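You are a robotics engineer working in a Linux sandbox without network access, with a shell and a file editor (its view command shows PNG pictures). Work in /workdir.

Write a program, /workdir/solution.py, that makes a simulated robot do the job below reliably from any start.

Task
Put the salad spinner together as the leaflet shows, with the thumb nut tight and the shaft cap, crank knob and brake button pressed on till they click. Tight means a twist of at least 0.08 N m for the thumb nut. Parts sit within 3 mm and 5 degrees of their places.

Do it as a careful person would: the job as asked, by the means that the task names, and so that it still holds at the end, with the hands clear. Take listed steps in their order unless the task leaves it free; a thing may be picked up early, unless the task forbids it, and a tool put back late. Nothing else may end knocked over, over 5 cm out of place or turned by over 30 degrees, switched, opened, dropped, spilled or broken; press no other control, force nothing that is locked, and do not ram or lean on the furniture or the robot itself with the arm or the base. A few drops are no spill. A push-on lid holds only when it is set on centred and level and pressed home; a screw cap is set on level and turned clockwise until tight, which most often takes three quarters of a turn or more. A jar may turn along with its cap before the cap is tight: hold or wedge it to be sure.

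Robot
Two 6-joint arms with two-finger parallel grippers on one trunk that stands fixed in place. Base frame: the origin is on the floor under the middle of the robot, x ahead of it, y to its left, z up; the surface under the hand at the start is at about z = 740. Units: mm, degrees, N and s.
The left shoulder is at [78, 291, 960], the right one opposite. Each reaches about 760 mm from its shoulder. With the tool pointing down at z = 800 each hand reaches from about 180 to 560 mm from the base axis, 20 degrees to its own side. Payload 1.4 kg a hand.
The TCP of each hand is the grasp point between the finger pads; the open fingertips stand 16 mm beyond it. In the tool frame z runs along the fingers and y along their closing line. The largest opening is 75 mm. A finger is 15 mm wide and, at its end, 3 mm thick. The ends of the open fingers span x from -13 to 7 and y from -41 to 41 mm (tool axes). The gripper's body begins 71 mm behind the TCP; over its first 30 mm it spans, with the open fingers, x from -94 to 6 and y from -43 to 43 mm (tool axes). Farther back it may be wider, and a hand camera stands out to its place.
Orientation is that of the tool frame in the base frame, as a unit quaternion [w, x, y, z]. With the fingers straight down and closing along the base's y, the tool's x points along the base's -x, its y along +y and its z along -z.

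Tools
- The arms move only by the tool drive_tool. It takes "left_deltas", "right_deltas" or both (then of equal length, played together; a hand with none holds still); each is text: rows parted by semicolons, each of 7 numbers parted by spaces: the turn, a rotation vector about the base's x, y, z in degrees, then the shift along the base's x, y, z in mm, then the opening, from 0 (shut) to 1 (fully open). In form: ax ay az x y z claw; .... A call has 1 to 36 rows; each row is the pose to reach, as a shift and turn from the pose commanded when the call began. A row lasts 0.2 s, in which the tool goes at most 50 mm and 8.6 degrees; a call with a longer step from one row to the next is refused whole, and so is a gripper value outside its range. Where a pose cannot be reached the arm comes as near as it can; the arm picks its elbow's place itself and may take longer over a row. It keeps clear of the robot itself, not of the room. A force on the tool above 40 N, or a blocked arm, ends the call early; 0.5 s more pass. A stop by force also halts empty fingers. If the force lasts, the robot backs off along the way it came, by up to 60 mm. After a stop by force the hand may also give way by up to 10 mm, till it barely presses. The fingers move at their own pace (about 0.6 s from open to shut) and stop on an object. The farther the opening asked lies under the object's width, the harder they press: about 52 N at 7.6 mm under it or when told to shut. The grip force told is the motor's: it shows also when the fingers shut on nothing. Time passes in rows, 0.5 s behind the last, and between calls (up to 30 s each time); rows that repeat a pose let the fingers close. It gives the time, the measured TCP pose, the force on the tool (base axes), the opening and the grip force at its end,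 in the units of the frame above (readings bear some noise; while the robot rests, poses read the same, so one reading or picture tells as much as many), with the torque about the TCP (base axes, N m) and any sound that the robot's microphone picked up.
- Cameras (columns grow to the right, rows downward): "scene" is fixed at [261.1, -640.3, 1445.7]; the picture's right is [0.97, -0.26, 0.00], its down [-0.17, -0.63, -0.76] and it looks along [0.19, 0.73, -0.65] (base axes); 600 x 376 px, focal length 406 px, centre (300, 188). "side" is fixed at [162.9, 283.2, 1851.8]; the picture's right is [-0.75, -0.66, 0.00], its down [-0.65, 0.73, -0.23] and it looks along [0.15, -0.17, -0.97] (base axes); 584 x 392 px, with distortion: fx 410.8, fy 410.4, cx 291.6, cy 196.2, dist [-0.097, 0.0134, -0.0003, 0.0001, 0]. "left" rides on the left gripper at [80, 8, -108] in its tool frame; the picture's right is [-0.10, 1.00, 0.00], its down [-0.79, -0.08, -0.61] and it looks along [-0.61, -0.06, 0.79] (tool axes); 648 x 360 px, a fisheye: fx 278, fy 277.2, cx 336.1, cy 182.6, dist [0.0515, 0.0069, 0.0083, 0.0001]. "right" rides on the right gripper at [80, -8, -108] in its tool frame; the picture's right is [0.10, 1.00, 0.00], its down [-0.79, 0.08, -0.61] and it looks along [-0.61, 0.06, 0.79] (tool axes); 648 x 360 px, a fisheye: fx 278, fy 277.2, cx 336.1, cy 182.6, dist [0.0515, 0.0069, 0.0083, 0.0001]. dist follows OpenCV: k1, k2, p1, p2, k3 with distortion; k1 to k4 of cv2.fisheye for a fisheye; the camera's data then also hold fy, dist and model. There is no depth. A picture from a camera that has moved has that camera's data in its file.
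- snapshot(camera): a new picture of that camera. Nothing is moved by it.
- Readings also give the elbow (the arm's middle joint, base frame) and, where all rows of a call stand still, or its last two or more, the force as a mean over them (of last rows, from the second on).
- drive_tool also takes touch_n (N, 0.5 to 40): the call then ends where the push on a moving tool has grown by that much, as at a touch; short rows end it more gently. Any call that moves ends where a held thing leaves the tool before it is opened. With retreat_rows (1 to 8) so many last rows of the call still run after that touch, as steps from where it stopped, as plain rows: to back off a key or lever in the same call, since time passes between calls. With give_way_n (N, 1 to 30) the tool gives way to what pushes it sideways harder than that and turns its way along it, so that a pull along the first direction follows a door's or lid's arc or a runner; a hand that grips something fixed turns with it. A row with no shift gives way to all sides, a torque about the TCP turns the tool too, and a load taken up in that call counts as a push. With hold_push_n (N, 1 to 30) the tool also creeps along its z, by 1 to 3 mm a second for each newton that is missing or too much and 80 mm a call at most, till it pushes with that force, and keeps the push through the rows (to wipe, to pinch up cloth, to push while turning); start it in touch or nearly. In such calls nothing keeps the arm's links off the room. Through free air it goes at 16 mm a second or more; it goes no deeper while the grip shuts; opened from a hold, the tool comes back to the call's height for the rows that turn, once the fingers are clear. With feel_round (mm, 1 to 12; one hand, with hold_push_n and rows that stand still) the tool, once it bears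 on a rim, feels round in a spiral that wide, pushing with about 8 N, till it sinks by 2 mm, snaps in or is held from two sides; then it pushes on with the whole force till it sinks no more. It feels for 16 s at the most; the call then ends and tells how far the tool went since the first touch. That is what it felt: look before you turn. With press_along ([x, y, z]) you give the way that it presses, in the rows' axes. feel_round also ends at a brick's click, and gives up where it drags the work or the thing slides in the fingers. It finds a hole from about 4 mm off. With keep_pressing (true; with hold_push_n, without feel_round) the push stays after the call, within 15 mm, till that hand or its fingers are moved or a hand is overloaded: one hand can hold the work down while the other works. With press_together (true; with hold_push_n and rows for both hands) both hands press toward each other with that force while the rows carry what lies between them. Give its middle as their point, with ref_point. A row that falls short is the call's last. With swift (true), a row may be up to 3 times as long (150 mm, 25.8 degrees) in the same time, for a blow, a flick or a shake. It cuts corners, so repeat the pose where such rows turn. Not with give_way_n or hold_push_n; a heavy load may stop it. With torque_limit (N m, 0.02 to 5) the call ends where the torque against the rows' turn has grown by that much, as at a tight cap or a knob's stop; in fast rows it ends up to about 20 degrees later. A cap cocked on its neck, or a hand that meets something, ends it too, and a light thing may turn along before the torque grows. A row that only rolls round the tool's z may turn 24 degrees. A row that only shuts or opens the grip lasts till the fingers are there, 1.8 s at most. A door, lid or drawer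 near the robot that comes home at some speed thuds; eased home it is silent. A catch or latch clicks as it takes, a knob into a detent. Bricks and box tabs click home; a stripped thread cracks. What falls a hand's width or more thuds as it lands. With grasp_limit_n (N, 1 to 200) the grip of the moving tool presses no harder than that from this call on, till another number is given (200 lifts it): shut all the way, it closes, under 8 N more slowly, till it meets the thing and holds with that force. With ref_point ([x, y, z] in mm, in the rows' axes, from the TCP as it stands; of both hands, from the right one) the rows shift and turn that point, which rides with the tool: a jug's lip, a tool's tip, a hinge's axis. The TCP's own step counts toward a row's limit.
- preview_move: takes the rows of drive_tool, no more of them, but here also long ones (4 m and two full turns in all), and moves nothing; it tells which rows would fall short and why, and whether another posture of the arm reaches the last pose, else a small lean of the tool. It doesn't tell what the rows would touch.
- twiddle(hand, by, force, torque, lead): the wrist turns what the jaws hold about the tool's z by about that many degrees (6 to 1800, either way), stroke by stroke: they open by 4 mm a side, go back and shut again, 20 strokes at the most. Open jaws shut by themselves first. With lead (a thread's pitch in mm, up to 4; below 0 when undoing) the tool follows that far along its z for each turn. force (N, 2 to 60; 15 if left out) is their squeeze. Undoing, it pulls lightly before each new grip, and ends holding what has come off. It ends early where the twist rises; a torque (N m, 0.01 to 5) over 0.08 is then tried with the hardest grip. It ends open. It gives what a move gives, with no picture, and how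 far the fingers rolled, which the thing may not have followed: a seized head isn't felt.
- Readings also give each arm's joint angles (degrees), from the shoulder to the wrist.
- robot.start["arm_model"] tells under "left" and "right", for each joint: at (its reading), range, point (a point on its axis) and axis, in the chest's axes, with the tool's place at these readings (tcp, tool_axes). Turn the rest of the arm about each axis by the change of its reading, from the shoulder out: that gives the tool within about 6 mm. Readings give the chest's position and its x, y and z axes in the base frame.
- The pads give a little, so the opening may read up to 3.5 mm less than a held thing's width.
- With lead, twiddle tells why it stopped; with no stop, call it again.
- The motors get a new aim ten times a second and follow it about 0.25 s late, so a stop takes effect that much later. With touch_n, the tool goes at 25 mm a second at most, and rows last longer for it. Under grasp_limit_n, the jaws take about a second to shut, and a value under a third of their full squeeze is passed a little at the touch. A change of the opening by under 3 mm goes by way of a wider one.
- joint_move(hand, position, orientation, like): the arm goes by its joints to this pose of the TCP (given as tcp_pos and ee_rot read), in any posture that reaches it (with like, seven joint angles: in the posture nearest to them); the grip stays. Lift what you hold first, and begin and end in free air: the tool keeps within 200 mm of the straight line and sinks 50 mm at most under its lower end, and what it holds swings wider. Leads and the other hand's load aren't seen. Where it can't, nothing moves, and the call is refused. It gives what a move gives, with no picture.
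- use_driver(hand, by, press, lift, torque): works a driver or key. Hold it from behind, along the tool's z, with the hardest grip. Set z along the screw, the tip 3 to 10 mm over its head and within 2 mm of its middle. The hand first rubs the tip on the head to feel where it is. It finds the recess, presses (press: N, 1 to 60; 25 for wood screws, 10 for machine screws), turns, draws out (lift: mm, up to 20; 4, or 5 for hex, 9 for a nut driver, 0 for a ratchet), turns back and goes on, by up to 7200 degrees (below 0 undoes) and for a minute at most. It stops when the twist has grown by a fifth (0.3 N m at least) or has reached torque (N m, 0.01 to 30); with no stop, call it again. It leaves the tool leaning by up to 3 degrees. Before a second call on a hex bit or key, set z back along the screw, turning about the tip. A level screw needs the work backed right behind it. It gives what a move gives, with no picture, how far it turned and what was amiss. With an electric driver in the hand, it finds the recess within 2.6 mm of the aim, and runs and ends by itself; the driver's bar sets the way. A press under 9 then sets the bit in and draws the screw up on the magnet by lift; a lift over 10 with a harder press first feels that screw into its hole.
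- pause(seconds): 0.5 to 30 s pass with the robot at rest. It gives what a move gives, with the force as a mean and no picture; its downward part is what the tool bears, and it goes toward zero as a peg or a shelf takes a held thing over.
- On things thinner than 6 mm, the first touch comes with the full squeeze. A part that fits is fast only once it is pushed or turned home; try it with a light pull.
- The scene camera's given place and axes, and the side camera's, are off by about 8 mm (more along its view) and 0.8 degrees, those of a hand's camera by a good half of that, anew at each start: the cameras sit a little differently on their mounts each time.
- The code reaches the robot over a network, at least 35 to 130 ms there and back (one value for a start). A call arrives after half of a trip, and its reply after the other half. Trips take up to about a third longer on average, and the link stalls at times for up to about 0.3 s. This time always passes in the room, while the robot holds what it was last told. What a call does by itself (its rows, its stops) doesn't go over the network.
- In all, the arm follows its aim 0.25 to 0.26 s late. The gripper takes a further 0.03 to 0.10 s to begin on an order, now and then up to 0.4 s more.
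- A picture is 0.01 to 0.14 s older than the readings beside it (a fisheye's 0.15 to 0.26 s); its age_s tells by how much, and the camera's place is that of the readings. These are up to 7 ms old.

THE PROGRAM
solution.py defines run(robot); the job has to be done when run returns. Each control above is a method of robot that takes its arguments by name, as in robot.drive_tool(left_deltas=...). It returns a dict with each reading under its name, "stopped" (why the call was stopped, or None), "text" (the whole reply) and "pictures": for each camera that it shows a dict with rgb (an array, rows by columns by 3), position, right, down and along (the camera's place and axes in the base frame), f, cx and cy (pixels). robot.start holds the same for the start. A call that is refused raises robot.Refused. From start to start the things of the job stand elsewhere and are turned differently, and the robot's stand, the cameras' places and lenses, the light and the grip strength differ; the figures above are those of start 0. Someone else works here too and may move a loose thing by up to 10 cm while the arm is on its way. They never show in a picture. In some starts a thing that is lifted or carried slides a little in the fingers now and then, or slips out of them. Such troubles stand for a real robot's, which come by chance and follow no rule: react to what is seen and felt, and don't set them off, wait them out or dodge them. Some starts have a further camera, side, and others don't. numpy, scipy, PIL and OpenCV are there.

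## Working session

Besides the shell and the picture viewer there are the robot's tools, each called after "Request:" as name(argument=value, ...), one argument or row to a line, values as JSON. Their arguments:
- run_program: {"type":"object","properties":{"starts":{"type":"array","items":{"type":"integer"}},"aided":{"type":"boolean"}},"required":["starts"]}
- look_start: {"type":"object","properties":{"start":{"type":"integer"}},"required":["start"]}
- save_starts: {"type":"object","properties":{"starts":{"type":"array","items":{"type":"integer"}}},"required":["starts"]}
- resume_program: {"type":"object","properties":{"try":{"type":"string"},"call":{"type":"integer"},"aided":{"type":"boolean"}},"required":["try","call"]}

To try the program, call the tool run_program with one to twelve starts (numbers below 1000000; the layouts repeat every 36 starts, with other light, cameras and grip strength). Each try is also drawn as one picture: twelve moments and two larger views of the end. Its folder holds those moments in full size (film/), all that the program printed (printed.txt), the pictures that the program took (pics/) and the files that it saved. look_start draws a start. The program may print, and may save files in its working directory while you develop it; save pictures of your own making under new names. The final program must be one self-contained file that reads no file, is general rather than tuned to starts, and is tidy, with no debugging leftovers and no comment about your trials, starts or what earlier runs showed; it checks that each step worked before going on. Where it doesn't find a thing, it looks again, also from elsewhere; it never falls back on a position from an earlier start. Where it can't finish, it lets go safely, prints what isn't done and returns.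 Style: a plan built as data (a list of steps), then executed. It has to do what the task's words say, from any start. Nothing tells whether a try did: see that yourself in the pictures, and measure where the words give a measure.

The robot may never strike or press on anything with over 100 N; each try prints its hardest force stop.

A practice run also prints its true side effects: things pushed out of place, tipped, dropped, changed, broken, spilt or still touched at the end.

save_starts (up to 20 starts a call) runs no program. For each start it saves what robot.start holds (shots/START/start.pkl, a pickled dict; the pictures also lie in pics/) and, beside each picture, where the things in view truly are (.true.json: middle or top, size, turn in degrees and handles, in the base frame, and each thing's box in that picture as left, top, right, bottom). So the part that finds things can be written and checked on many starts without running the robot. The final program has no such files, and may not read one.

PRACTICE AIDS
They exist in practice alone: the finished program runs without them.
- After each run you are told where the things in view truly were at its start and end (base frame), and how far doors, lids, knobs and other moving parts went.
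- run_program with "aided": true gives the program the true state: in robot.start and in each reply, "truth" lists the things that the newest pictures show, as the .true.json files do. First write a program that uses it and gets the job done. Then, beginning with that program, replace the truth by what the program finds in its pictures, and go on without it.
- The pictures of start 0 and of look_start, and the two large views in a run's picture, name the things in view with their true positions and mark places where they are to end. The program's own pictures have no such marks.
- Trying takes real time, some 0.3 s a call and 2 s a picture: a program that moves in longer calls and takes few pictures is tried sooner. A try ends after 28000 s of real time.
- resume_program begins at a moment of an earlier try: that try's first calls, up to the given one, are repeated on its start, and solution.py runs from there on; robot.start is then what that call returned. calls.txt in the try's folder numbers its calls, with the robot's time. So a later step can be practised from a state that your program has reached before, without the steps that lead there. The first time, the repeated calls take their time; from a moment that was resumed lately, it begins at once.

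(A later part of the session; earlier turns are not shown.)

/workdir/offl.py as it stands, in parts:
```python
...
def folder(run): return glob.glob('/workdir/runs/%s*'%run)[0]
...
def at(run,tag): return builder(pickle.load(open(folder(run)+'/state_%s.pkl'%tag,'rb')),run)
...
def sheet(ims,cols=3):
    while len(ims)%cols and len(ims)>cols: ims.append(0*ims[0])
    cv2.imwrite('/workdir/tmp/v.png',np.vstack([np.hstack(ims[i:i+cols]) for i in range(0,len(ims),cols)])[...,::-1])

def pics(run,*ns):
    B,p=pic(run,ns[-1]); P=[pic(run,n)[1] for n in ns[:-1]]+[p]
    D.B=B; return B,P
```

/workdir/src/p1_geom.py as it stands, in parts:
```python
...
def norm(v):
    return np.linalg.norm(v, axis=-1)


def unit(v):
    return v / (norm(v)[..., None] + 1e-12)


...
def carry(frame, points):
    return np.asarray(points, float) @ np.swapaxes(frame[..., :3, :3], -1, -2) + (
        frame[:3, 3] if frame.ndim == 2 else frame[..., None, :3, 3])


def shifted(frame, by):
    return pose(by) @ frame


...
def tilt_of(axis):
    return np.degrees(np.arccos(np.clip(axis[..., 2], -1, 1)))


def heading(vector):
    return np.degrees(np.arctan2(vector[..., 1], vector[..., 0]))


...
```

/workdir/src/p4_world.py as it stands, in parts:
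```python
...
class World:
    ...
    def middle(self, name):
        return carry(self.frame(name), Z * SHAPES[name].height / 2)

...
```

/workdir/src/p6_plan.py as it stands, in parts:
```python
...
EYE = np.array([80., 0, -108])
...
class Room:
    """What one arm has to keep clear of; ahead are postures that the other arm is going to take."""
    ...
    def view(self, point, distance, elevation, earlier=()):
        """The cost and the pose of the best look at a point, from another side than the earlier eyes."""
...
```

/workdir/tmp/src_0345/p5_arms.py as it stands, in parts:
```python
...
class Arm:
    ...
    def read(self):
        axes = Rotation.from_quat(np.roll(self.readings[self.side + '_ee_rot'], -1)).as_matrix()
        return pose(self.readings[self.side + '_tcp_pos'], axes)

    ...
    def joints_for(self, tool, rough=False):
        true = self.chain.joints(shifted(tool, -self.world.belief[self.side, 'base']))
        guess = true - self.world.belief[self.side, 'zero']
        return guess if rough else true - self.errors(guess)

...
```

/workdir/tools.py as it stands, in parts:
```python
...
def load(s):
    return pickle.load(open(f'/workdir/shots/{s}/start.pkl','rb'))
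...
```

```bash
cd /workdir && sed -n 135,307p src/p3_vision.py; cat > tmp/t_view.py <<'E'
exec(open('/workdir/offl.py').read())
import time
B=at('029','knob'); W=B.world
for shift in ((0,0,0),(100,0,0),(170,-60,0)):
    B=at('029','knob'); W=B.world; W.bodies['bowl'].rest=shifted(W.bodies['bowl'].rest,np.array(shift,float))
    pt=W.middle('wheel'); eyes=[]; print(pt)
    for k in range(5):
        t=time.time()
        c,g,a=min([(*Room(arm).view(pt,165,75,eyes),arm) for arm in B.arms],key=lambda v:v[0])
        e=carry(g,EYE); eyes.append(e); print(' ',a.side,'%.1f'%c,'dist %.0f el %.0f dir %.0f'%(norm(e-pt),90-tilt_of(unit(e-pt)),heading(e-pt)),a.joints_for(g).round(),'%.1fs'%(time.time()-t))
E
python3 tmp/t_view.py
```

```text
    """An arm's readings at one moment; stray names the error that belongs to just this posture."""
    side: str
    chain: Chain
    read: np.ndarray
    width: float
    stray: tuple = None

    def __post_init__(self):
        self.joints = self.chain.joints(self.read)
        self.torques = self.chain.weight_torques(self.joints)

    def frame(self, belief):
        """The tool's true pose, and its twist for each entry of the belief."""
        side, slopes = self.side, np.zeros((6, len(belief.mean)))
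        offsets = [key for key in ((side, 'zero'), self.stray) if key in belief.at]
        joints = self.joints + belief[side, 'sag'] * self.torques + sum(belief[key] for key in offsets)
        twists = self.chain.twists(joints)
        twists[:3] += np.cross(belief[side, 'base'], twists[3:].T).T
        for key in offsets:
            slopes[:, belief.at[key]] = twists
        slopes[:, belief.at[side, 'sag']] = twists * self.torques
        slopes[:3, belief.at[side, 'base']] = np.eye(3)
        return shifted(self.chain.tool(joints), belief[side, 'base']), slopes


@dataclass
class Body:
    """Where a part is: rest is its pose on its carrier, which is None, a part or an arm."""
    carrier: str
    rest: np.ndarray


def nudge(error):
    return pose(error[:3], turn(error[3:]))


class Sight:
    """All known things as one picture's camera should see them, given a belief."""

    def __init__(self, picture, bodies, belief, rough=False):
        self.picture, self.bodies, self.belief = picture, bodies, belief
        self.frames = {side: stance.frame(belief) for side, stance in picture.stances.items()}
        self.frames[None] = np.eye(4), np.zeros((6, len(belief.mean)))
        tool, slopes = self.frames[picture.side]
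        self.camera = tool @ picture.mount @ nudge(belief[picture.side, 'mount'])
        self.camera_slopes = slopes.copy()
        self.camera_slopes[:, belief.at[picture.side, 'mount']] = motions(self.camera)
        self.eye, self.to_camera = self.camera[:3, 3], inverse(self.camera)
        self.shapes = {name: TOOTHLESS[name] if rough and name in TOOTHLESS else SHAPES[name] for name in bodies}
        for side, stance in picture.stances.items():
            tool, slopes = self.frames[side]
            self.shapes[side] = PALM
            for way, shape in FINGERS.items():
                self.shapes[side, way] = shape
                self.frames[side, way] = tool @ pose(Y * way * stance.width / 2), slopes

    def frame(self, name):
        if name not in self.frames:
            body = self.bodies[name]
            carrier, slopes = self.frame(body.carrier)
            frame, slopes = carrier @ body.rest @ nudge(self.belief[name]), slopes.copy()
            slopes[:, self.belief.at[name]] = motions(frame)
            self.frames[name] = frame, slopes
        return self.frames[name]

    def project(self, points):
        return self.picture.project(carry(self.to_camera, points))

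    def cast(self, spots, but=()):
        """Depth and colour of the nearest known thing behind each pixel."""
        rays = self.picture.rays(spots) @ self.camera[:3, :3].T
        depths, colours = np.full(len(rays), np.inf), np.full(len(rays), 'none', 'U8')
        for name, shape in self.shapes.items():
            frame = self.frame(name)[0]
            towards = carry(frame, shape.middle) - self.eye
            near = np.flatnonzero(norm(np.cross(rays, towards)) < shape.extent)
            if len(near) and name not in but:
                depth, colour = shape.hit((self.eye - frame[:3, 3]) @ frame[:3, :3], rays[near] @ frame[:3, :3])
                nearer = depth < depths[near]
                depths[near[nearer]] = depth[nearer]
                colours[near[nearer]] = 'wood' if name == 'board' else colour[nearer]
        return depths, colours

    def outline(self, name):
        """The visible outline of a thing: points in its own frame, pixels, normals and colours."""
        shape, frame = self.shapes[name], self.frame(name)[0]
        points, tangents, one, other = shape.edges.transpose(1, 0, 2)
        towards = (self.eye - frame[:3, 3]) @ frame[:3, :3] - points
        front, back = (one * towards).sum(1) > 0, (other * towards).sum(1) > 0
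        crease = shape.is_crease & front & back
        keep = np.flatnonzero(np.where(shape.is_mark, front, front != back) | crease)
        inner, colours = (shape.is_mark | crease)[keep], np.where(crease, 'crease', shape.colours)[keep]
        outward = np.where(shape.is_mark[:, None], other, one + other)
        spots, along, out = (self.project(carry(frame, points[keep] + .05 * step[keep]))
                             for step in (0 * points, tangents, outward))
        normals = unit((along - spots)[:, ::-1] * [1, -1])
        normals *= np.sign(((out - spots) * normals).sum(1))[:, None]
        clear = norm(towards[keep]) * .975 - 1
        beside, colour = self.cast(spots + 1.5 * normals)
        within = self.cast(spots - 1.5 * normals, but=[name])[0]
        distinct = inner | ((colour != colours) & (colour != ''))
        seen = self.picture.contains(spots) & (np.minimum(beside, within) > clear) & distinct
        return points[keep][seen], spots[seen], normals[seen], colours[seen]

    def misfit(self, name, points, targets, normals):
        """Each outline point's distance from its edge in pixels, and its slope by the thing's twist."""
        points = carry(self.frame(name)[0], points)
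        spots = self.project(points)
        slope = np.stack([((self.project(points + .05 * axis) - spots) * normals).sum(1) / .05
                          for axis in (X, Y, Z)], 1)
        return ((spots - targets) * normals).sum(1), np.c_[slope, np.cross(points, slope)]


@dataclass
class Fit:
    belief: Belief
    expected: dict = field(default_factory=dict)
    matched: dict = field(default_factory=dict)

    def evidence(self, *names):
        return sum(self.expected.get(name, 0) for name in names)

    def share(self, *names):
        """The share of the things' outlines that the pictures confirm."""
        return sum(self.matched.get(name, 0) for name in names) / (self.evidence(*names) + 3)

    def refutes(self, names, large):
        """Whether enough of the things should be in view, and is not."""
        evidence = self.evidence(*names)
        return evidence > (35 if large else 14) and self.share(*names) < (.32 if large and evidence > 90 else .25)


FAINT = {'any': .5, 'crease': .7, 'pale': .6, 'metal': .3, 'light': .7}


def fit_outlines(pictures, bodies, prior, names, reaches, start=None):
    """Moves the belief until the outlines of the named things lie on the pictures' edges."""
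    belief = prior.copy()
    belief.mean = belief.mean if start is None else start.copy()
    for reach in reaches:
        fit, matches, sights = Fit(belief), [], [Sight(p, bodies, belief, reach > 3) for p in pictures]
        for (index, sight), name in product(enumerate(sights), names):
            if isinstance(name, tuple) and name[0] != sight.picture.side:
                continue
            points, spots, normals, colours = sight.outline(name)
            if len(points) >= 4:
                offsets, worth = sight.picture.edges(spots, normals, colours, reach)
                trust = np.array([FAINT.get(colour, 1.) for colour in colours])
                good = ramp(worth, .08, .3)
                matches.append((index, name, points, spots + offsets[:, None] * normals, normals, good * trust))
                fit.expected[name] = fit.expected.get(name, 0) + trust.sum()
                fit.matched[name] = fit.matched.get(name, 0) + (trust * good) @ np.exp(-(offsets / 1.1) ** 2)
        size = len(belief.mean)
        for again in range(2):
            sights = [Sight(p, bodies, belief) for p in pictures] if again else sights
            curvature, pull = np.zeros((size, size)), np.zeros(size)
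            for index, name, points, targets, normals, trust in matches:
                sight = sights[index]
                misses, slopes = sight.misfit(name, points, targets, normals)
                weights = trust / (1 + (misses / (.45 * reach)) ** 2) ** 2
                weights /= (.16 * reach) ** 2 * max(1, len(points) / 40)
                rows = np.c_[slopes, misses, np.ones(len(points))]
                sums = rows.T @ (rows * weights[:, None])
                sums -= np.outer(sums[7], sums[7]) / (sums[7, 7] + 1 / .2 ** 2)
                link = sight.frame(name)[1] - sight.camera_slopes
                curvature += link.T @ sums[:6, :6] @ link
                pull += link.T @ sums[:6, 6]
            belief.cov = np.linalg.solve(np.eye(size) + prior.cov @ curvature, prior.cov)
            belief.mean = prior.mean + belief.cov @ (curvature @ (belief.mean - prior.mean) - pull)
    belief.cov = (belief.cov + belief.cov.T) / 2
    return fit


[457.5 -13.9 863.2]
  right 11.3 dist 165 el 65 dir 172 [29. 47. 56. 67. 86. 58.] 0.1s
  right 9.2 dist 165 el 48 dir -84 [ 35.  46.  55.  68.  72. -60.] 0.1s
  left 11.7 dist 165 el 38 dir 82 [ 32.  51.  48.  72.  63. -63.] 0.1s
  right 15.8 dist 165 el 48 dir -174 [ 38.  42.  62.  57. 100.  30.] 0.1s
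  right 19.3 dist 165 el 62 dir 8 [  45.   49.   53.   58.   83. -100.] 0.1s
[557.5 -13.9 863.2]
  right 8.9 dist 205 el 51 dir -145 [ 42.  48.  51.  55. 109. -42.] 0.1s
  left 9.3 dist 205 el 42 dir 118 [ 38.  32.  89.  23.  94. -77.] 0.1s
  right 15.4 dist 165 el 66 dir -40 [  34.   47.   58.   36.   74. -101.] 0.1s
  right 17.3 dist 165 el 38 dir -165 [32. 52. 47. 50. 98. 14.] 0.1s
  left 19.3 dist 205 el 42 dir 118 [ 38.  32.  89.  23.  94. -77.] 0.1s
[627.5 -73.9 863.2]
  right 9.1 dist 205 el 51 dir -138 [ 31.  49.  50.  51. 102. -59.] 0.1s
  left 9.6 dist 205 el 42 dir 117 [ 38.  56.  47.  41.  93. -77.] 0.1s
  right 18.1 dist 205 el 51 dir -89 [  19.   35.   80.   18.   65. -103.] 0.1s
  right 19.2 dist 165 el 28 dir -173 [ 25.  49.  57.  34. 101.  13.] 0.1s
  left 19.4 dist 205 el 42 dir 102 [ 33.  53.  52.  40.  80. -92.] 0.1s
```

Request:
run_program(
  starts=[104],
  aided=true,
)

```text
start 104: the program ran to its end; ended at 491 s after 262 calls; force stops 0; side effects: none; picture: runs/030_start104/film.png
truly, at the start (base frame, mm): spinner basket middle [657.0, 267.0, 790.0], turned -90.0 degrees; drive disc middle [471.0, 437.0, 773.0], turned 177.0 degrees; spinner lid middle [655.0, -208.0, 773.0], turned -52.0 degrees; small gear middle [504.0, 20.0, 758.0], turned 26.0 degrees; crank wheel middle [446.0, -133.0, 764.0], turned 135.0 degrees; shaft cap middle [523.0, 184.0, 760.0], turned 119.0 degrees; thumb nut middle [521.0, -378.0, 752.0], turned 179.0 degrees; crank knob middle [447.0, -354.0, 768.0], turned 172.0 degrees; brake button middle [422.0, 51.0, 753.0], turned 56.0 degrees
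truly, at the end (base frame, mm): spinner basket middle [642.0, 62.0, 798.0], turned -114.0 degrees; drive disc middle [642.0, 62.0, 850.0], turned 92.0 degrees; spinner lid middle [642.0, 62.0, 860.0], turned -84.0 degrees; small gear middle [504.0, 20.0, 758.0], turned 26.0 degrees; crank wheel middle [446.0, -133.0, 764.0], turned 135.0 degrees; shaft cap middle [523.0, 184.0, 760.0], turned 119.0 degrees; thumb nut middle [521.0, -378.0, 752.0], turned 179.0 degrees; crank knob middle [447.0, -354.0, 768.0], turned 172.0 degrees; brake button middle [422.0, 51.0, 753.0], turned 56.0 degrees; spinner bowl middle [642.0, 62.0, 799.0], turned -90.0 degrees; spinner board middle [597.0, 62.0, 759.0], turned -90.0 degrees
disc: the disc does not lie as it seemed
lid: the lid does not lie as it seemed
lid: the lid slipped out
lid: the seat is not where it was
lid: the bowl was not found
lid: the bowl was not found
lid: the bowl was not found
lid: the bowl was not found
Traceback (most recent call last):
  File "solution.py", line 2245, in run
    try: (EXPERIMENT or final_run)(P)
         ~~~~~~~~~~~~~~~~~~~~~~~~~^^^
  File "solution.py", line 2119, in run
    builder.carry_out(left[0])
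    ~~~~~~~~~~~~~~~~~^^^^^^^^^
  File "solution.py", line 2204, in guarded
    try: return co(B,s)
                ~~^^^^^
  File "solution.py", line 2158, in g
    r=f(self,*a,**k)
  File "solution.py", line 2098, in carry_out
    self.advance(step)
    ~~~~~~~~~~~~^^^^^^
  File "solution.py", line 2072, in advance
    self.locate('bowl')
    ~~~~~~~~~~~^^^^^^^^
  File "solution.py", line 2158, in g
    r=f(self,*a,**k)
  File "solution.py", line 1702, in locate
    raise Trouble(f'the {name} was not found')
          ~~~~~~~^^^^^^^^^^^^^^^^^^^^^^^^^^^^^
  File "solution.py", line 2227, in trouble
    if D.troubles>MAXT: raise RuntimeError('too many troubles')
                        ^^^^^^^^^^^^^^^^^^^^^^^^^^^^^^^^^^^^^^^
RuntimeError: too many troubles
calls 262 pics 87 real 687s
```

```bash
cd /workdir; cut -c1-230 runs/030*/log.txt | head -150
```

```text
[24 53s]   search lid 12 [(0.49, array([ 638., -194.,  752.])), (0.16, array([ 587., -629.,  752.]))]
[24 54s]   search disc 12 [(0.74, array([457., 435., 752.])), (0.16, array([ 664., -561.,  752.]))]
[24 55s]   search basket 12 [(0.68, array([652., 267., 752.])), (0.39, array([505., 678., 752.]))]
[24 56s]   search bowl 12 [(0.15, array([626.,  67., 752.])), (0.12, array([578., 175., 752.]))]
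[24 58s] calibrated f:0.87/186 f:0.89/186 board:0.53/744 lid:0.82/1583 disc:0.88/615 basket:0.70/1077 bowl:0.80/1200 f:0.87/186 f:0.88/186
[24 59s]   search wheel 12 [(0.95, array([ 438., -136.,  752.])), (0.25, array([489.,  14., 752.]))]
[24 61s]   choose wheel 0.68 lead 0.69
[24 61s]   search gear 12 [(0.93, array([496.,  18., 752.])), (0.43, array([ 424., -111.,  752.]))]
[24 62s]   choose gear 0.71 lead 0.71
[24 63s]   search cap 12 [(0.93, array([518., 181., 752.])), (0.55, array([689.,  73., 752.]))]
[24 63s]   choose cap 0.85 lead 0.85
[24 63s]   search nut 12 [(0.77, array([ 514., -384.,  740.])), (0.25, array([ 358., -237.,  740.]))]
[24 64s]   choose nut 0.42 lead 0.43
[24 64s]   search knob 12 [(0.84, array([ 441., -358.,  752.])), (0.31, array([ 546., -208.,  752.]))]
[24 65s]   choose knob 0.78 lead 0.78
[24 65s]   search button 12 [(0.88, array([415.,  50., 752.])), (0.16, array([ 409., -145.,  752.]))]
[24 66s]   choose button 0.60 lead 0.60
[24 66s]    lid E[ 650.1 -212.4  773.6] y-52 t0.3 T[655, -208, 773] y-52 t0
[24 66s]    disc E[464.9 434.4 776.1] y-0 t1.0 T[471, 437, 773] y177 t0
[24 66s]    basket E[651.3 264.6 789.3] y0 t0.3 T[657, 267, 790] y-90 t0
[24 66s]    bowl E[636.5  59.5 799.6] y-0 t0.4 T[642, 62, 799] y-90 t0
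[24 66s]    board E[546.6  57.4 765. ] y-0 t0.0 T[597, 62, 759] y-90 t0
[24 66s]    wheel E[ 439.2 -136.   765.4] y-4 t0.3 T[446, -133, 764] y135 t0
[24 66s]    gear E[497.5  17.5 759.2] y-28 t0.2 T[504, 20, 758] y26 t0
[24 66s]    cap E[516.4 181.8 760.9] y0 t0.1 T[523, 184, 760] y119 t0
[24 66s]    nut E[ 513.1 -382.2  760.2] y-0 t0.1 T[521, -378, 752] y179 t88
[24 66s]    knob E[ 440.5 -358.8  769.2] y0 t0.3 T[447, -354, 768] y172 t0
[24 66s]    button E[415.2  49.6 756.5] y0 t0.3 T[422, 51, 753] y56 t37
[24 66s] == checkpoint basket call 24
[24 66s] move basket left last cost 3.05 site (0, 0, 42) pick [ 4. 57. 66. 21. 93.  1.] pitch 37 goal [636.  59. 760.] [23. 68. 42. 33. 90. -2.] pitch 37 tilt 0 yaw -23
[29 92s]   update ['l'] basket:0.46/79 bowl:0.63/97 f:0.41/22 f:0.06/21
[31 97s]   settled [-0.  -0.1  0.4] trim [-0.02  0.11 -0.72  0.51  0.04  0.03]
[33 100s]   fingers 0 19.80 tool [645.8 263.  802.2]
[34 104s] took basket E[648.  263.2 831. ] y-0 t1.8 T[655, 266, 830] y-90 t1 w 19.80
[38 119s]   watch 2 [533.8 -49.2 937.2] [ 23.  27.  93.   9.  69. -14.]
[40 123s]   update ['l', 'r'] lid:0.83/140 bowl:0.45/121 board:0.29/44 disc:0.85/87 f:0.86/24 f:0.71/31
[40 124s]   choose basket 0.70 lead 0.71
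[40 124s]   in hand basket E[637.2  57.  889.6] y-23 t4.1 T[640, 58, 889] y-114 t4 miss [ 3.4 -3.  91.5] | bowl E[636.7  59.4 799.5] y-0 t0.5 T[642, 62, 799] y-90 t0
[44 139s]   settled [-0.4  0.1 -0.1] trim [-0.11 -0.59  0.21 -1.21 -0.17 -0.07]
[45 141s]   update ['l'] lid:0.83/136 bowl:0.49/24 board:0.53/8
[45 141s]   in hand basket E[635.5  59.1 841.8] y-23 t1.2 T[640, 62, 842] y-114 t1 miss [-1.  -0.9 43.6] | bowl E[636.6  59.3 799.6] y-0 t0.6 T[642, 62, 799] y-90 t0
[46 145s]   settled [-0.5 -0.9 -0.8] trim [-0.11 -0.59  0.21 -1.21 -0.17 -0.07]
[48 155s]   press 3 {}  off [ 4.6 -1.3 -0.2] F [0.8, -0.6, 2.6] w 19.80 T[641, 61, 798] y-114 t1
[53 166s]   update ['l', 'r'] lid:0.81/141 board:0.29/44 f:0.20/31 f:0.32/31 disc:0.80/87 f:0.80/13 f:0.80/31
[53 166s]   choose basket 0.77 lead 0.77
[53 166s] checked bowl basket E[636.3  59.2 798.2] y-23 t0.6 T[642, 61, 798] y-114 t0
[53 166s] == checkpoint disc call 53
[53 166s] move disc left last cost 4.57 site (0, 0, 18) pick [-25.  29. 124.  -6.  65. -34.] pitch 41 goal [637.  59. 829.] [23. 59. 51. 28. 90. -2.] pitch 42 tilt 1 yaw -8
[59 186s]   update ['l'] lid:0.45/94 disc:0.33/78 basket:0.59/121 board:0.22/25 f:0.35/31 f:0.35/31
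[59 186s] TROUBLE the disc does not lie as it seemed
[62 191s]   update ['l'] basket:0.73/88 board:0.44/9 f:0.79/31 f:0.79/31
[64 196s]   update ['l'] board:0.51/11 f:0.77/31 f:0.82/31
[64 196s]   choose disc 0.78 lead 0.78
[64 196s] located disc E[469.  435.6 773.4] y-0 t0.6 T[471, 437, 773] y177 t0
[64 196s] move disc left last cost 7.90 site (0, 0, 18) pick [ -7.  32. 122.  -6. 126.  40.] pitch 46 goal [636.  60. 829.] [23. 54. 64. 15. 90. -2.] pitch 47 tilt 1 yaw -83
[66 201s]   update ['l'] disc:0.54/81 board:0.33/9 f:0.33/31 f:0.39/31
[67 203s]   settled [-0.7 -0.7 -1.8] trim [0. 0. 0. 0. 0. 0.]
[69 209s]   fingers 0 10.80 tool [467.4 431.6 776.8]
[70 213s] took disc E[470.4 437.6 822.6] y0 t0.8 T[467, 440, 819] y177 t6 w 10.80
[76 239s]   watch 2 [594.4 -89.2 958.7] [20. 42. 58. 36. 79. -8.]
[78 242s]   update ['l', 'r'] lid:0.84/137 basket:0.66/94 board:0.67/16 f:0.81/31 f:0.78/31
[78 242s]   in hand disc E[634.8  58.7 865.7] y-83 t4.8 T[639, 61, 865] y94 t4 miss [-3.7 -1.5 15.8] | bowl E[636.9  59.  799.5] y-0 t0.6 T[642, 62, 799] y-90 t0
[81 254s]   settled [-0.5 -0.4 -0.2] trim [ 0.04 -0.3  -0.85 -0.11  0.06  0.06]
[82 255s]   update ['l'] lid:0.81/136 basket:0.64/25 board:0.56/7
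[82 255s]   in hand disc E[637.5  58.9 877.8] y-83 t1.1 T[641, 61, 877] y94 t0 miss [-0.1 -0.3 27.8] | bowl E[636.9  59.  799.5] y-0 t0.6 T[642, 62, 799] y-90 t0
[84 267s]   press 3 {}  off [ 3.3 -2.  -0.3] F [-0.4, 0.6, 1.2] w 10.80 T[643, 60, 850] y94 t0
[89 278s]   update ['l', 'r'] lid:0.82/154 basket:0.67/85 board:0.74/19 f:0.38/31 f:0.52/31 f:0.78/31 f:0.79/31
[89 278s]   choose disc 0.78 lead 0.78
[89 278s] checked bowl disc E[637.6  59.2 850. ] y-83 t0.6 T[642, 60, 850] y94 t0
[89 278s] == checkpoint lid call 89
[89 279s] move lid right relay cost 19.05 site (-45.9, 0.0, 20) pick [ 10.  60.  61.  28.  73. -22.] pitch 31 goal [ 572. -241.  754.] [12. 45. 90. 10. 90.  7.] pitch 31 tilt 0 yaw -83
[94 293s]   update ['r'] disc:0.77/75 basket:0.33/58 board:0.41/16 f:0.83/31 f:0.80/31
[94 293s] TROUBLE the lid does not lie as it seemed
[97 300s]   update ['r'] disc:0.85/87 basket:0.74/61 board:0.68/11 f:0.82/31 f:0.84/31
[99 307s]   update ['r'] disc:0.75/34 basket:0.34/22 board:0.57/21 f:0.84/31 f:0.85/31
[99 307s]   choose lid 0.81 lead 0.81
[99 307s] located lid E[ 597.9 -189.8  773.2] y-51 t0.7 T[606, -186, 773] y-50 t0
[99 307s] move lid right last cost 17.46 site (46.3, 0.0, 20) pick [ -3.  68.  51.  40.  43. -62.] pitch 47 goal [638.  60. 839.] [ 33.  59.  50.  23. 106.  21.] pitch 46 tilt 1 yaw -113
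[103 317s]   update ['r'] lid:0.90/167 disc:0.27/33 basket:0.75/89 board:0.22/48 f:0.76/31 f:0.74/31
[105 323s]   settled [0.  0.2 0.4] trim [-0.05 -0.16 -0.47  0.29 -0.11  0.12]
[107 327s]   fingers 0 7.10 tool [ 623.1 -232.7  783. ]
[108 331s] took lid E[ 594.5 -191.2  821.5] y-51 t1.3 T[603, -188, 819] y-50 t1 w 7.10
[110 351s]   reply ['stopped in row 14 (right hand): the held thing left the tool; the commanded pose is now the measured one']
[110 351s] TROUBLE the lid slipped out
[121 380s]   search disc 2 [(0.06, array([489.,  16., 752.])), (0.03, array([582., -32., 752.]))]
[121 380s]   update ['r', 'l'] board:0.75/35 f:0.80/31 f:0.80/31 f:0.77/31 f:0.79/31
[121 380s] TROUBLE the seat is not where it was
[123 383s]   update ['l'] f:0.86/31 f:0.80/31
[123 383s]   search disc 1 [(0.01, array([616.,  76., 752.])), (0.01, array([715.,  43., 752.]))]
[125 387s]   update ['l'] board:0.62/12 f:0.78/31 f:0.87/31
[125 387s]   search disc 1 [(0.01, array([604.,  79., 752.])), (0.0, array([658., -11., 752.]))]
[144 427s]   update ['l', 'l', 'l', 'l', 'r', 'r', 'r', 'r'] board:0.73/397 f:0.87/124 f:0.89/124 f:0.88/124 f:0.87/124
[144 428s]   search disc 8 [(0.14, array([ 614., -541.,  740.])), (0.11, array([539., 122., 752.]))]
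[144 428s] TROUBLE the bowl was not found
[147 433s]   update ['r'] board:0.70/23 f:0.80/31 f:0.79/31
[147 433s]   search disc 1 [(0.04, array([520.,  19., 752.])), (0.02, array([688., 133., 752.]))]
[149 436s]   update ['r'] board:0.56/35 f:0.78/31 f:0.79/31
[149 436s]   search disc 1 [(0.09, array([520., -20., 752.])), (0.01, array([685., 130., 752.]))]
[176 502s]   update ['l', 'l', 'l', 'l', 'l', 'r', 'r', 'r', 'r', 'r'] board:0.62/578 f:0.88/155 f:0.86/155 f:0.86/155 f:0.87/154
[176 503s]   search disc 10 [(0.2, array([ 608., -532.,  740.])), (0.1, array([ 356., -541.,  740.]))]
[176 503s] TROUBLE the bowl was not found
[179 510s]   update ['r'] board:0.38/21 f:0.77/31 f:0.78/31
[179 510s]   search disc 1 [(0.04, array([522.,  16., 752.])), (0.01, array([702., 133., 752.]))]
[181 513s]   update ['r'] board:0.61/35 f:0.77/31 f:0.79/31
[181 513s]   search disc 1 [(0.09, array([519., -17., 752.])), (0.01, array([687., 130., 752.]))]
[203 560s]   update ['l', 'l', 'l', 'l', 'r', 'r', 'r', 'r'] board:0.71/398 f:0.85/124 f:0.90/124 f:0.88/124 f:0.88/124
[203 560s]   search disc 8 [(0.14, array([ 614., -541.,  740.])), (0.11, array([536., 122., 752.]))]
[203 560s] TROUBLE the bowl was not found
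[206 566s]   update ['r'] board:0.51/14 f:0.79/31 f:0.79/31
[206 566s]   search disc 1 [(0.04, array([522.,  19., 752.])), (0.01, array([699., 133., 752.]))]
[208 569s]   update ['r'] board:0.58/35 f:0.77/31 f:0.77/31
[208 569s]   search disc 1 [(0.08, array([519., -17., 752.])), (0.01, array([684., 130., 752.]))]
[235 632s]   update ['l', 'l', 'l', 'l', 'l', 'r', 'r', 'r', 'r', 'r'] board:0.68/579 f:0.89/155 f:0.86/155 f:0.87/155 f:0.87/154
[235 633s]   search disc 10 [(0.2, array([ 608., -532.,  740.])), (0.1, array([ 356., -541.,  740.]))]
[235 633s] TROUBLE the bowl was not found
[238 638s]   update ['r'] board:0.42/19 f:0.78/31 f:0.78/31
[238 638s]   search disc 1 [(0.04, array([525.,  19., 752.])), (0.02, array([693., 127., 752.]))]
[240 641s]   update ['r'] board:0.60/35 f:0.79/31 f:0.79/31
[240 641s]   search disc 1 [(0.09, array([519., -20., 752.])), (0.01, array([681., 133., 752.]))]
[262 686s]   update ['l', 'l', 'l', 'l', 'r', 'r', 'r', 'r'] board:0.73/394 f:0.86/124 f:0.89/124 f:0.88/124 f:0.87/124
[262 687s]   search disc 8 [(0.14, array([ 614., -541.,  740.])), (0.1, array([530., 122., 752.]))]
[262 687s] TROUBLE the bowl was not found
Traceback (most recent call last):
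  File "solution.py", line 2245, in run
    try: (EXPERIMENT or final_run)(P)
         ~~~~~~~~~~~~~~~~~~~~~~~~~^^^
  File "solution.py", line 2119, in run
    builder.carry_out(left[0])
    ~~~~~~~~~~~~~~~~~^^^^^^^^^
  File "solution.py", line 2204, in guarded
    try: return co(B,s)
                ~~^^^^^
  File "solution.py", line 2158, in g
    r=f(self,*a,**k)
  File "solution.py", line 2098, in carry_out
    self.advance(step)
    ~~~~~~~~~~~~^^^^^^
  File "solution.py", line 2072, in advance
    self.locate('bowl')
    ~~~~~~~~~~~^^^^^^^^
  File "solution.py", line 2158, in g
    r=f(self,*a,**k)
  File "solution.py", line 1702, in locate
    raise Trouble(f'the {name} was not found')
          ~~~~~~~^^^^^^^^^^^^^^^^^^^^^^^^^^^^^
  File "solution.py", line 2227, in trouble
    if D.troubles>MAXT: raise RuntimeError('too many troubles')
                        ^^^^^^^^^^^^^^^^^^^^^^^^^^^^^^^^^^^^^^^
RuntimeError: too many troubles
[262 687s] END pics 87 cpu 34.13
```

View /workdir/runs/030_start104/film.png

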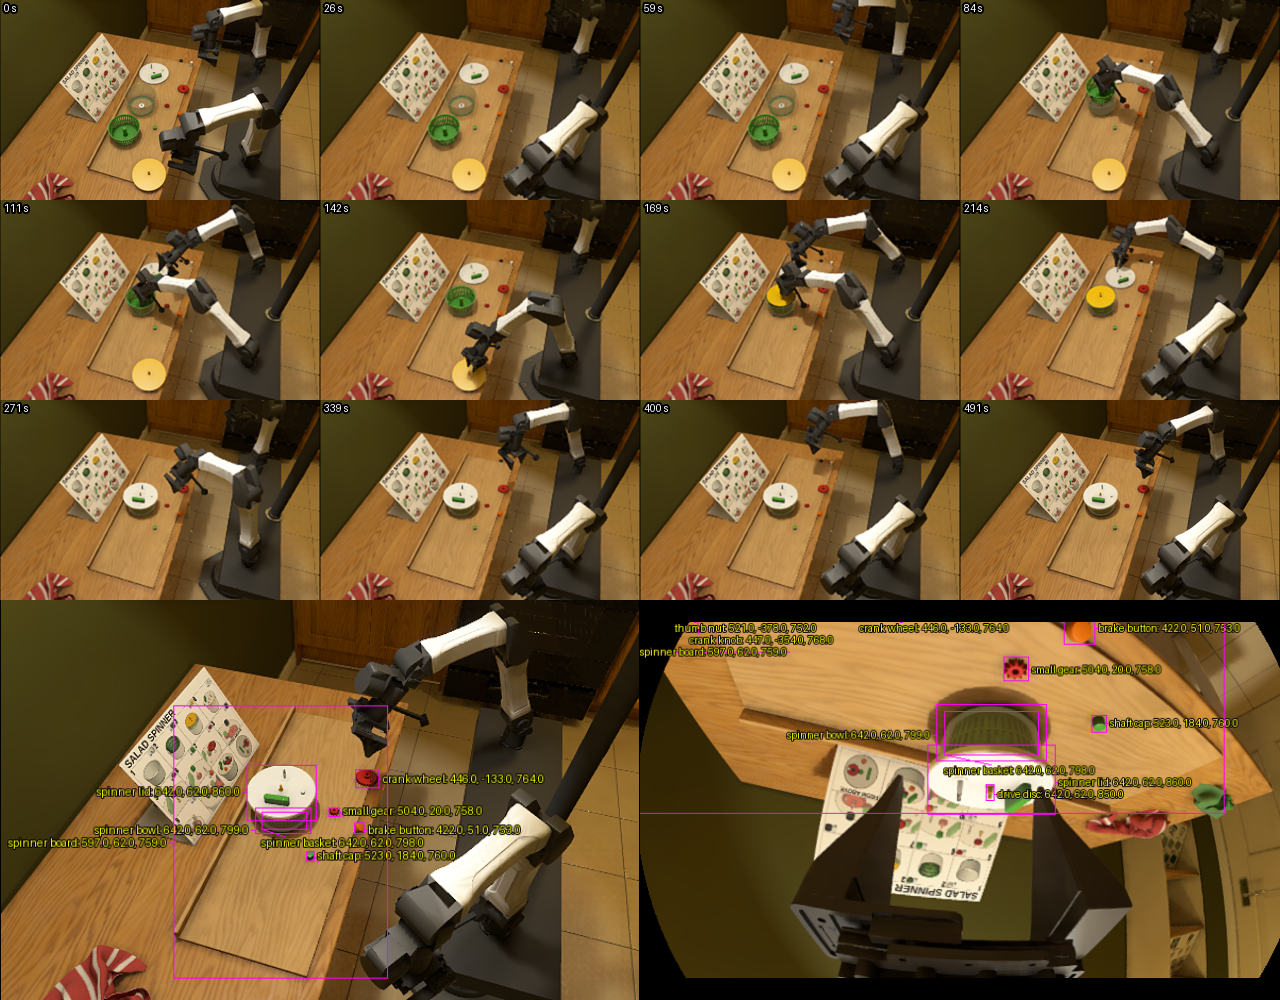

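```bash
cd /workdir && ls runs/030*/film; sed -n 100,122p runs/030*/calls.txt | cut -c1-200; cat > tmp/t1.py <<'E'
exec(open('/workdir/offl.py').read())
C=pickle.load(open(folder('030')+'/calls.pkl','rb'))
for n,name,kw,r in C[104:114]:
    print(n,name,r.get('time'),r.get('right_tcp_pos'),r.get('right_width'),r.get('right_grip_force'),r.get('right_contact_force'),r.get('stopped'),r.get('heard'),[(t['centre'],t['yaw'],t['tilt']) for t in r.get('truth',[]) if t['name']=='spinner lid'], len(kw.get('right_deltas','').split(';')))
ims=[]
for n in (29,59,66,94,103,121):
    B,P=pics('030',n); W=B.world
    ims+=[cv2.resize(i,None,fx=.7,fy=.7,interpolation=cv2.INTER_AREA) for i in [cv2.imread(glob.glob(folder('030')+'/o%04d*'%n)[0])[...,::-1]]]
sheet(ims,2)
E
python3 tmp/t1.py
```

```text
00_0s.png
01_26s.png
02_59s.png
03_84s.png
04_111s.png
05_142s.png
06_169s.png
07_214s.png
08_271s.png
09_339s.png
10_400s.png
11_491s.png
100 205.8 s drive_tool
101 208.6 s drive_tool
102 211.3 s drive_tool
103 211.4 s snapshot
104 214.4 s drive_tool
105 216.8 s drive_tool
106 218.5 s drive_tool
107 219.4 s drive_tool
108 221.2 s drive_tool
109 225.0 s drive_tool
110 228.9 s drive_tool
111 229.7 s joint_move
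112 231.1 s drive_tool
113 233.1 s drive_tool
114 233.2 s snapshot
115 236.8 s drive_tool
116 240.0 s drive_tool
117 243.2 s drive_tool
118 244.0 s joint_move
119 247.8 s drive_tool
120 251.4 s drive_tool
121 251.4 s snapshot
122 253.6 s drive_tool
105 drive_tool 216.8 [631.3, -231.5, 825.5] 28.1 0.1 [-1.7, 0.6, 0.9] None None [([606.0, -186.0, 773.0], -50.0, 0)] 9
106 drive_tool 218.5 [630.8, -231.2, 791.1] 28.1 0.0 [0.1, -0.9, 0.7] None None [([606.0, -186.0, 773.0], -50.0, 0)] 5
107 drive_tool 219.4 [630.4, -231.3, 790.6] 7.1 55.5 [-1.7, 0.8, 0.3] None None [([606.0, -186.0, 773.0], -50.0, 0)] 1
108 drive_tool 221.2 [628.4, -232.2, 838.5] 7.1 54.6 [6.2, -1.5, -2.5] None None [([603.0, -188.0, 819.0], -50.0, 1)] 6
109 drive_tool 225.0 [626.4, -139.0, 962.4] 6.9 54.6 [-7.1, -0.4, -3.8] None None [([616.0, -95.0, 918.0], -70.0, 29)] 14
110 drive_tool 228.9 [612.7, 23.3, 924.0] 0.0 40.7 [-0.6, -0.1, 0.0] stopped in row 14 (right hand): the held thing left the tool; the commanded pose is now the measured one None [([642.0, 62.0, 860.0], -84.0, 0)] 14
111 joint_move 229.7 [612.3, 23.1, 922.8] 0.0 40.8 [-0.6, -0.6, -0.4] None None [([642.0, 62.0, 860.0], -84.0, 0)] 1
112 drive_tool 231.1 [613.2, 23.3, 951.7] 20.0 0.1 [-2.3, -1.5, -0.8] None None [([642.0, 62.0, 860.0], -84.0, 0)] 4
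113 drive_tool 233.1 [557.5, 13.8, 938.4] 75.0 0.0 [0.3, 0.9, 0.0] None None [([642.0, 62.0, 860.0], -84.0, 0)] 7
114 snapshot None None None None None None None [([642.0, 62.0, 860.0], -84.0, 0)] 1
```

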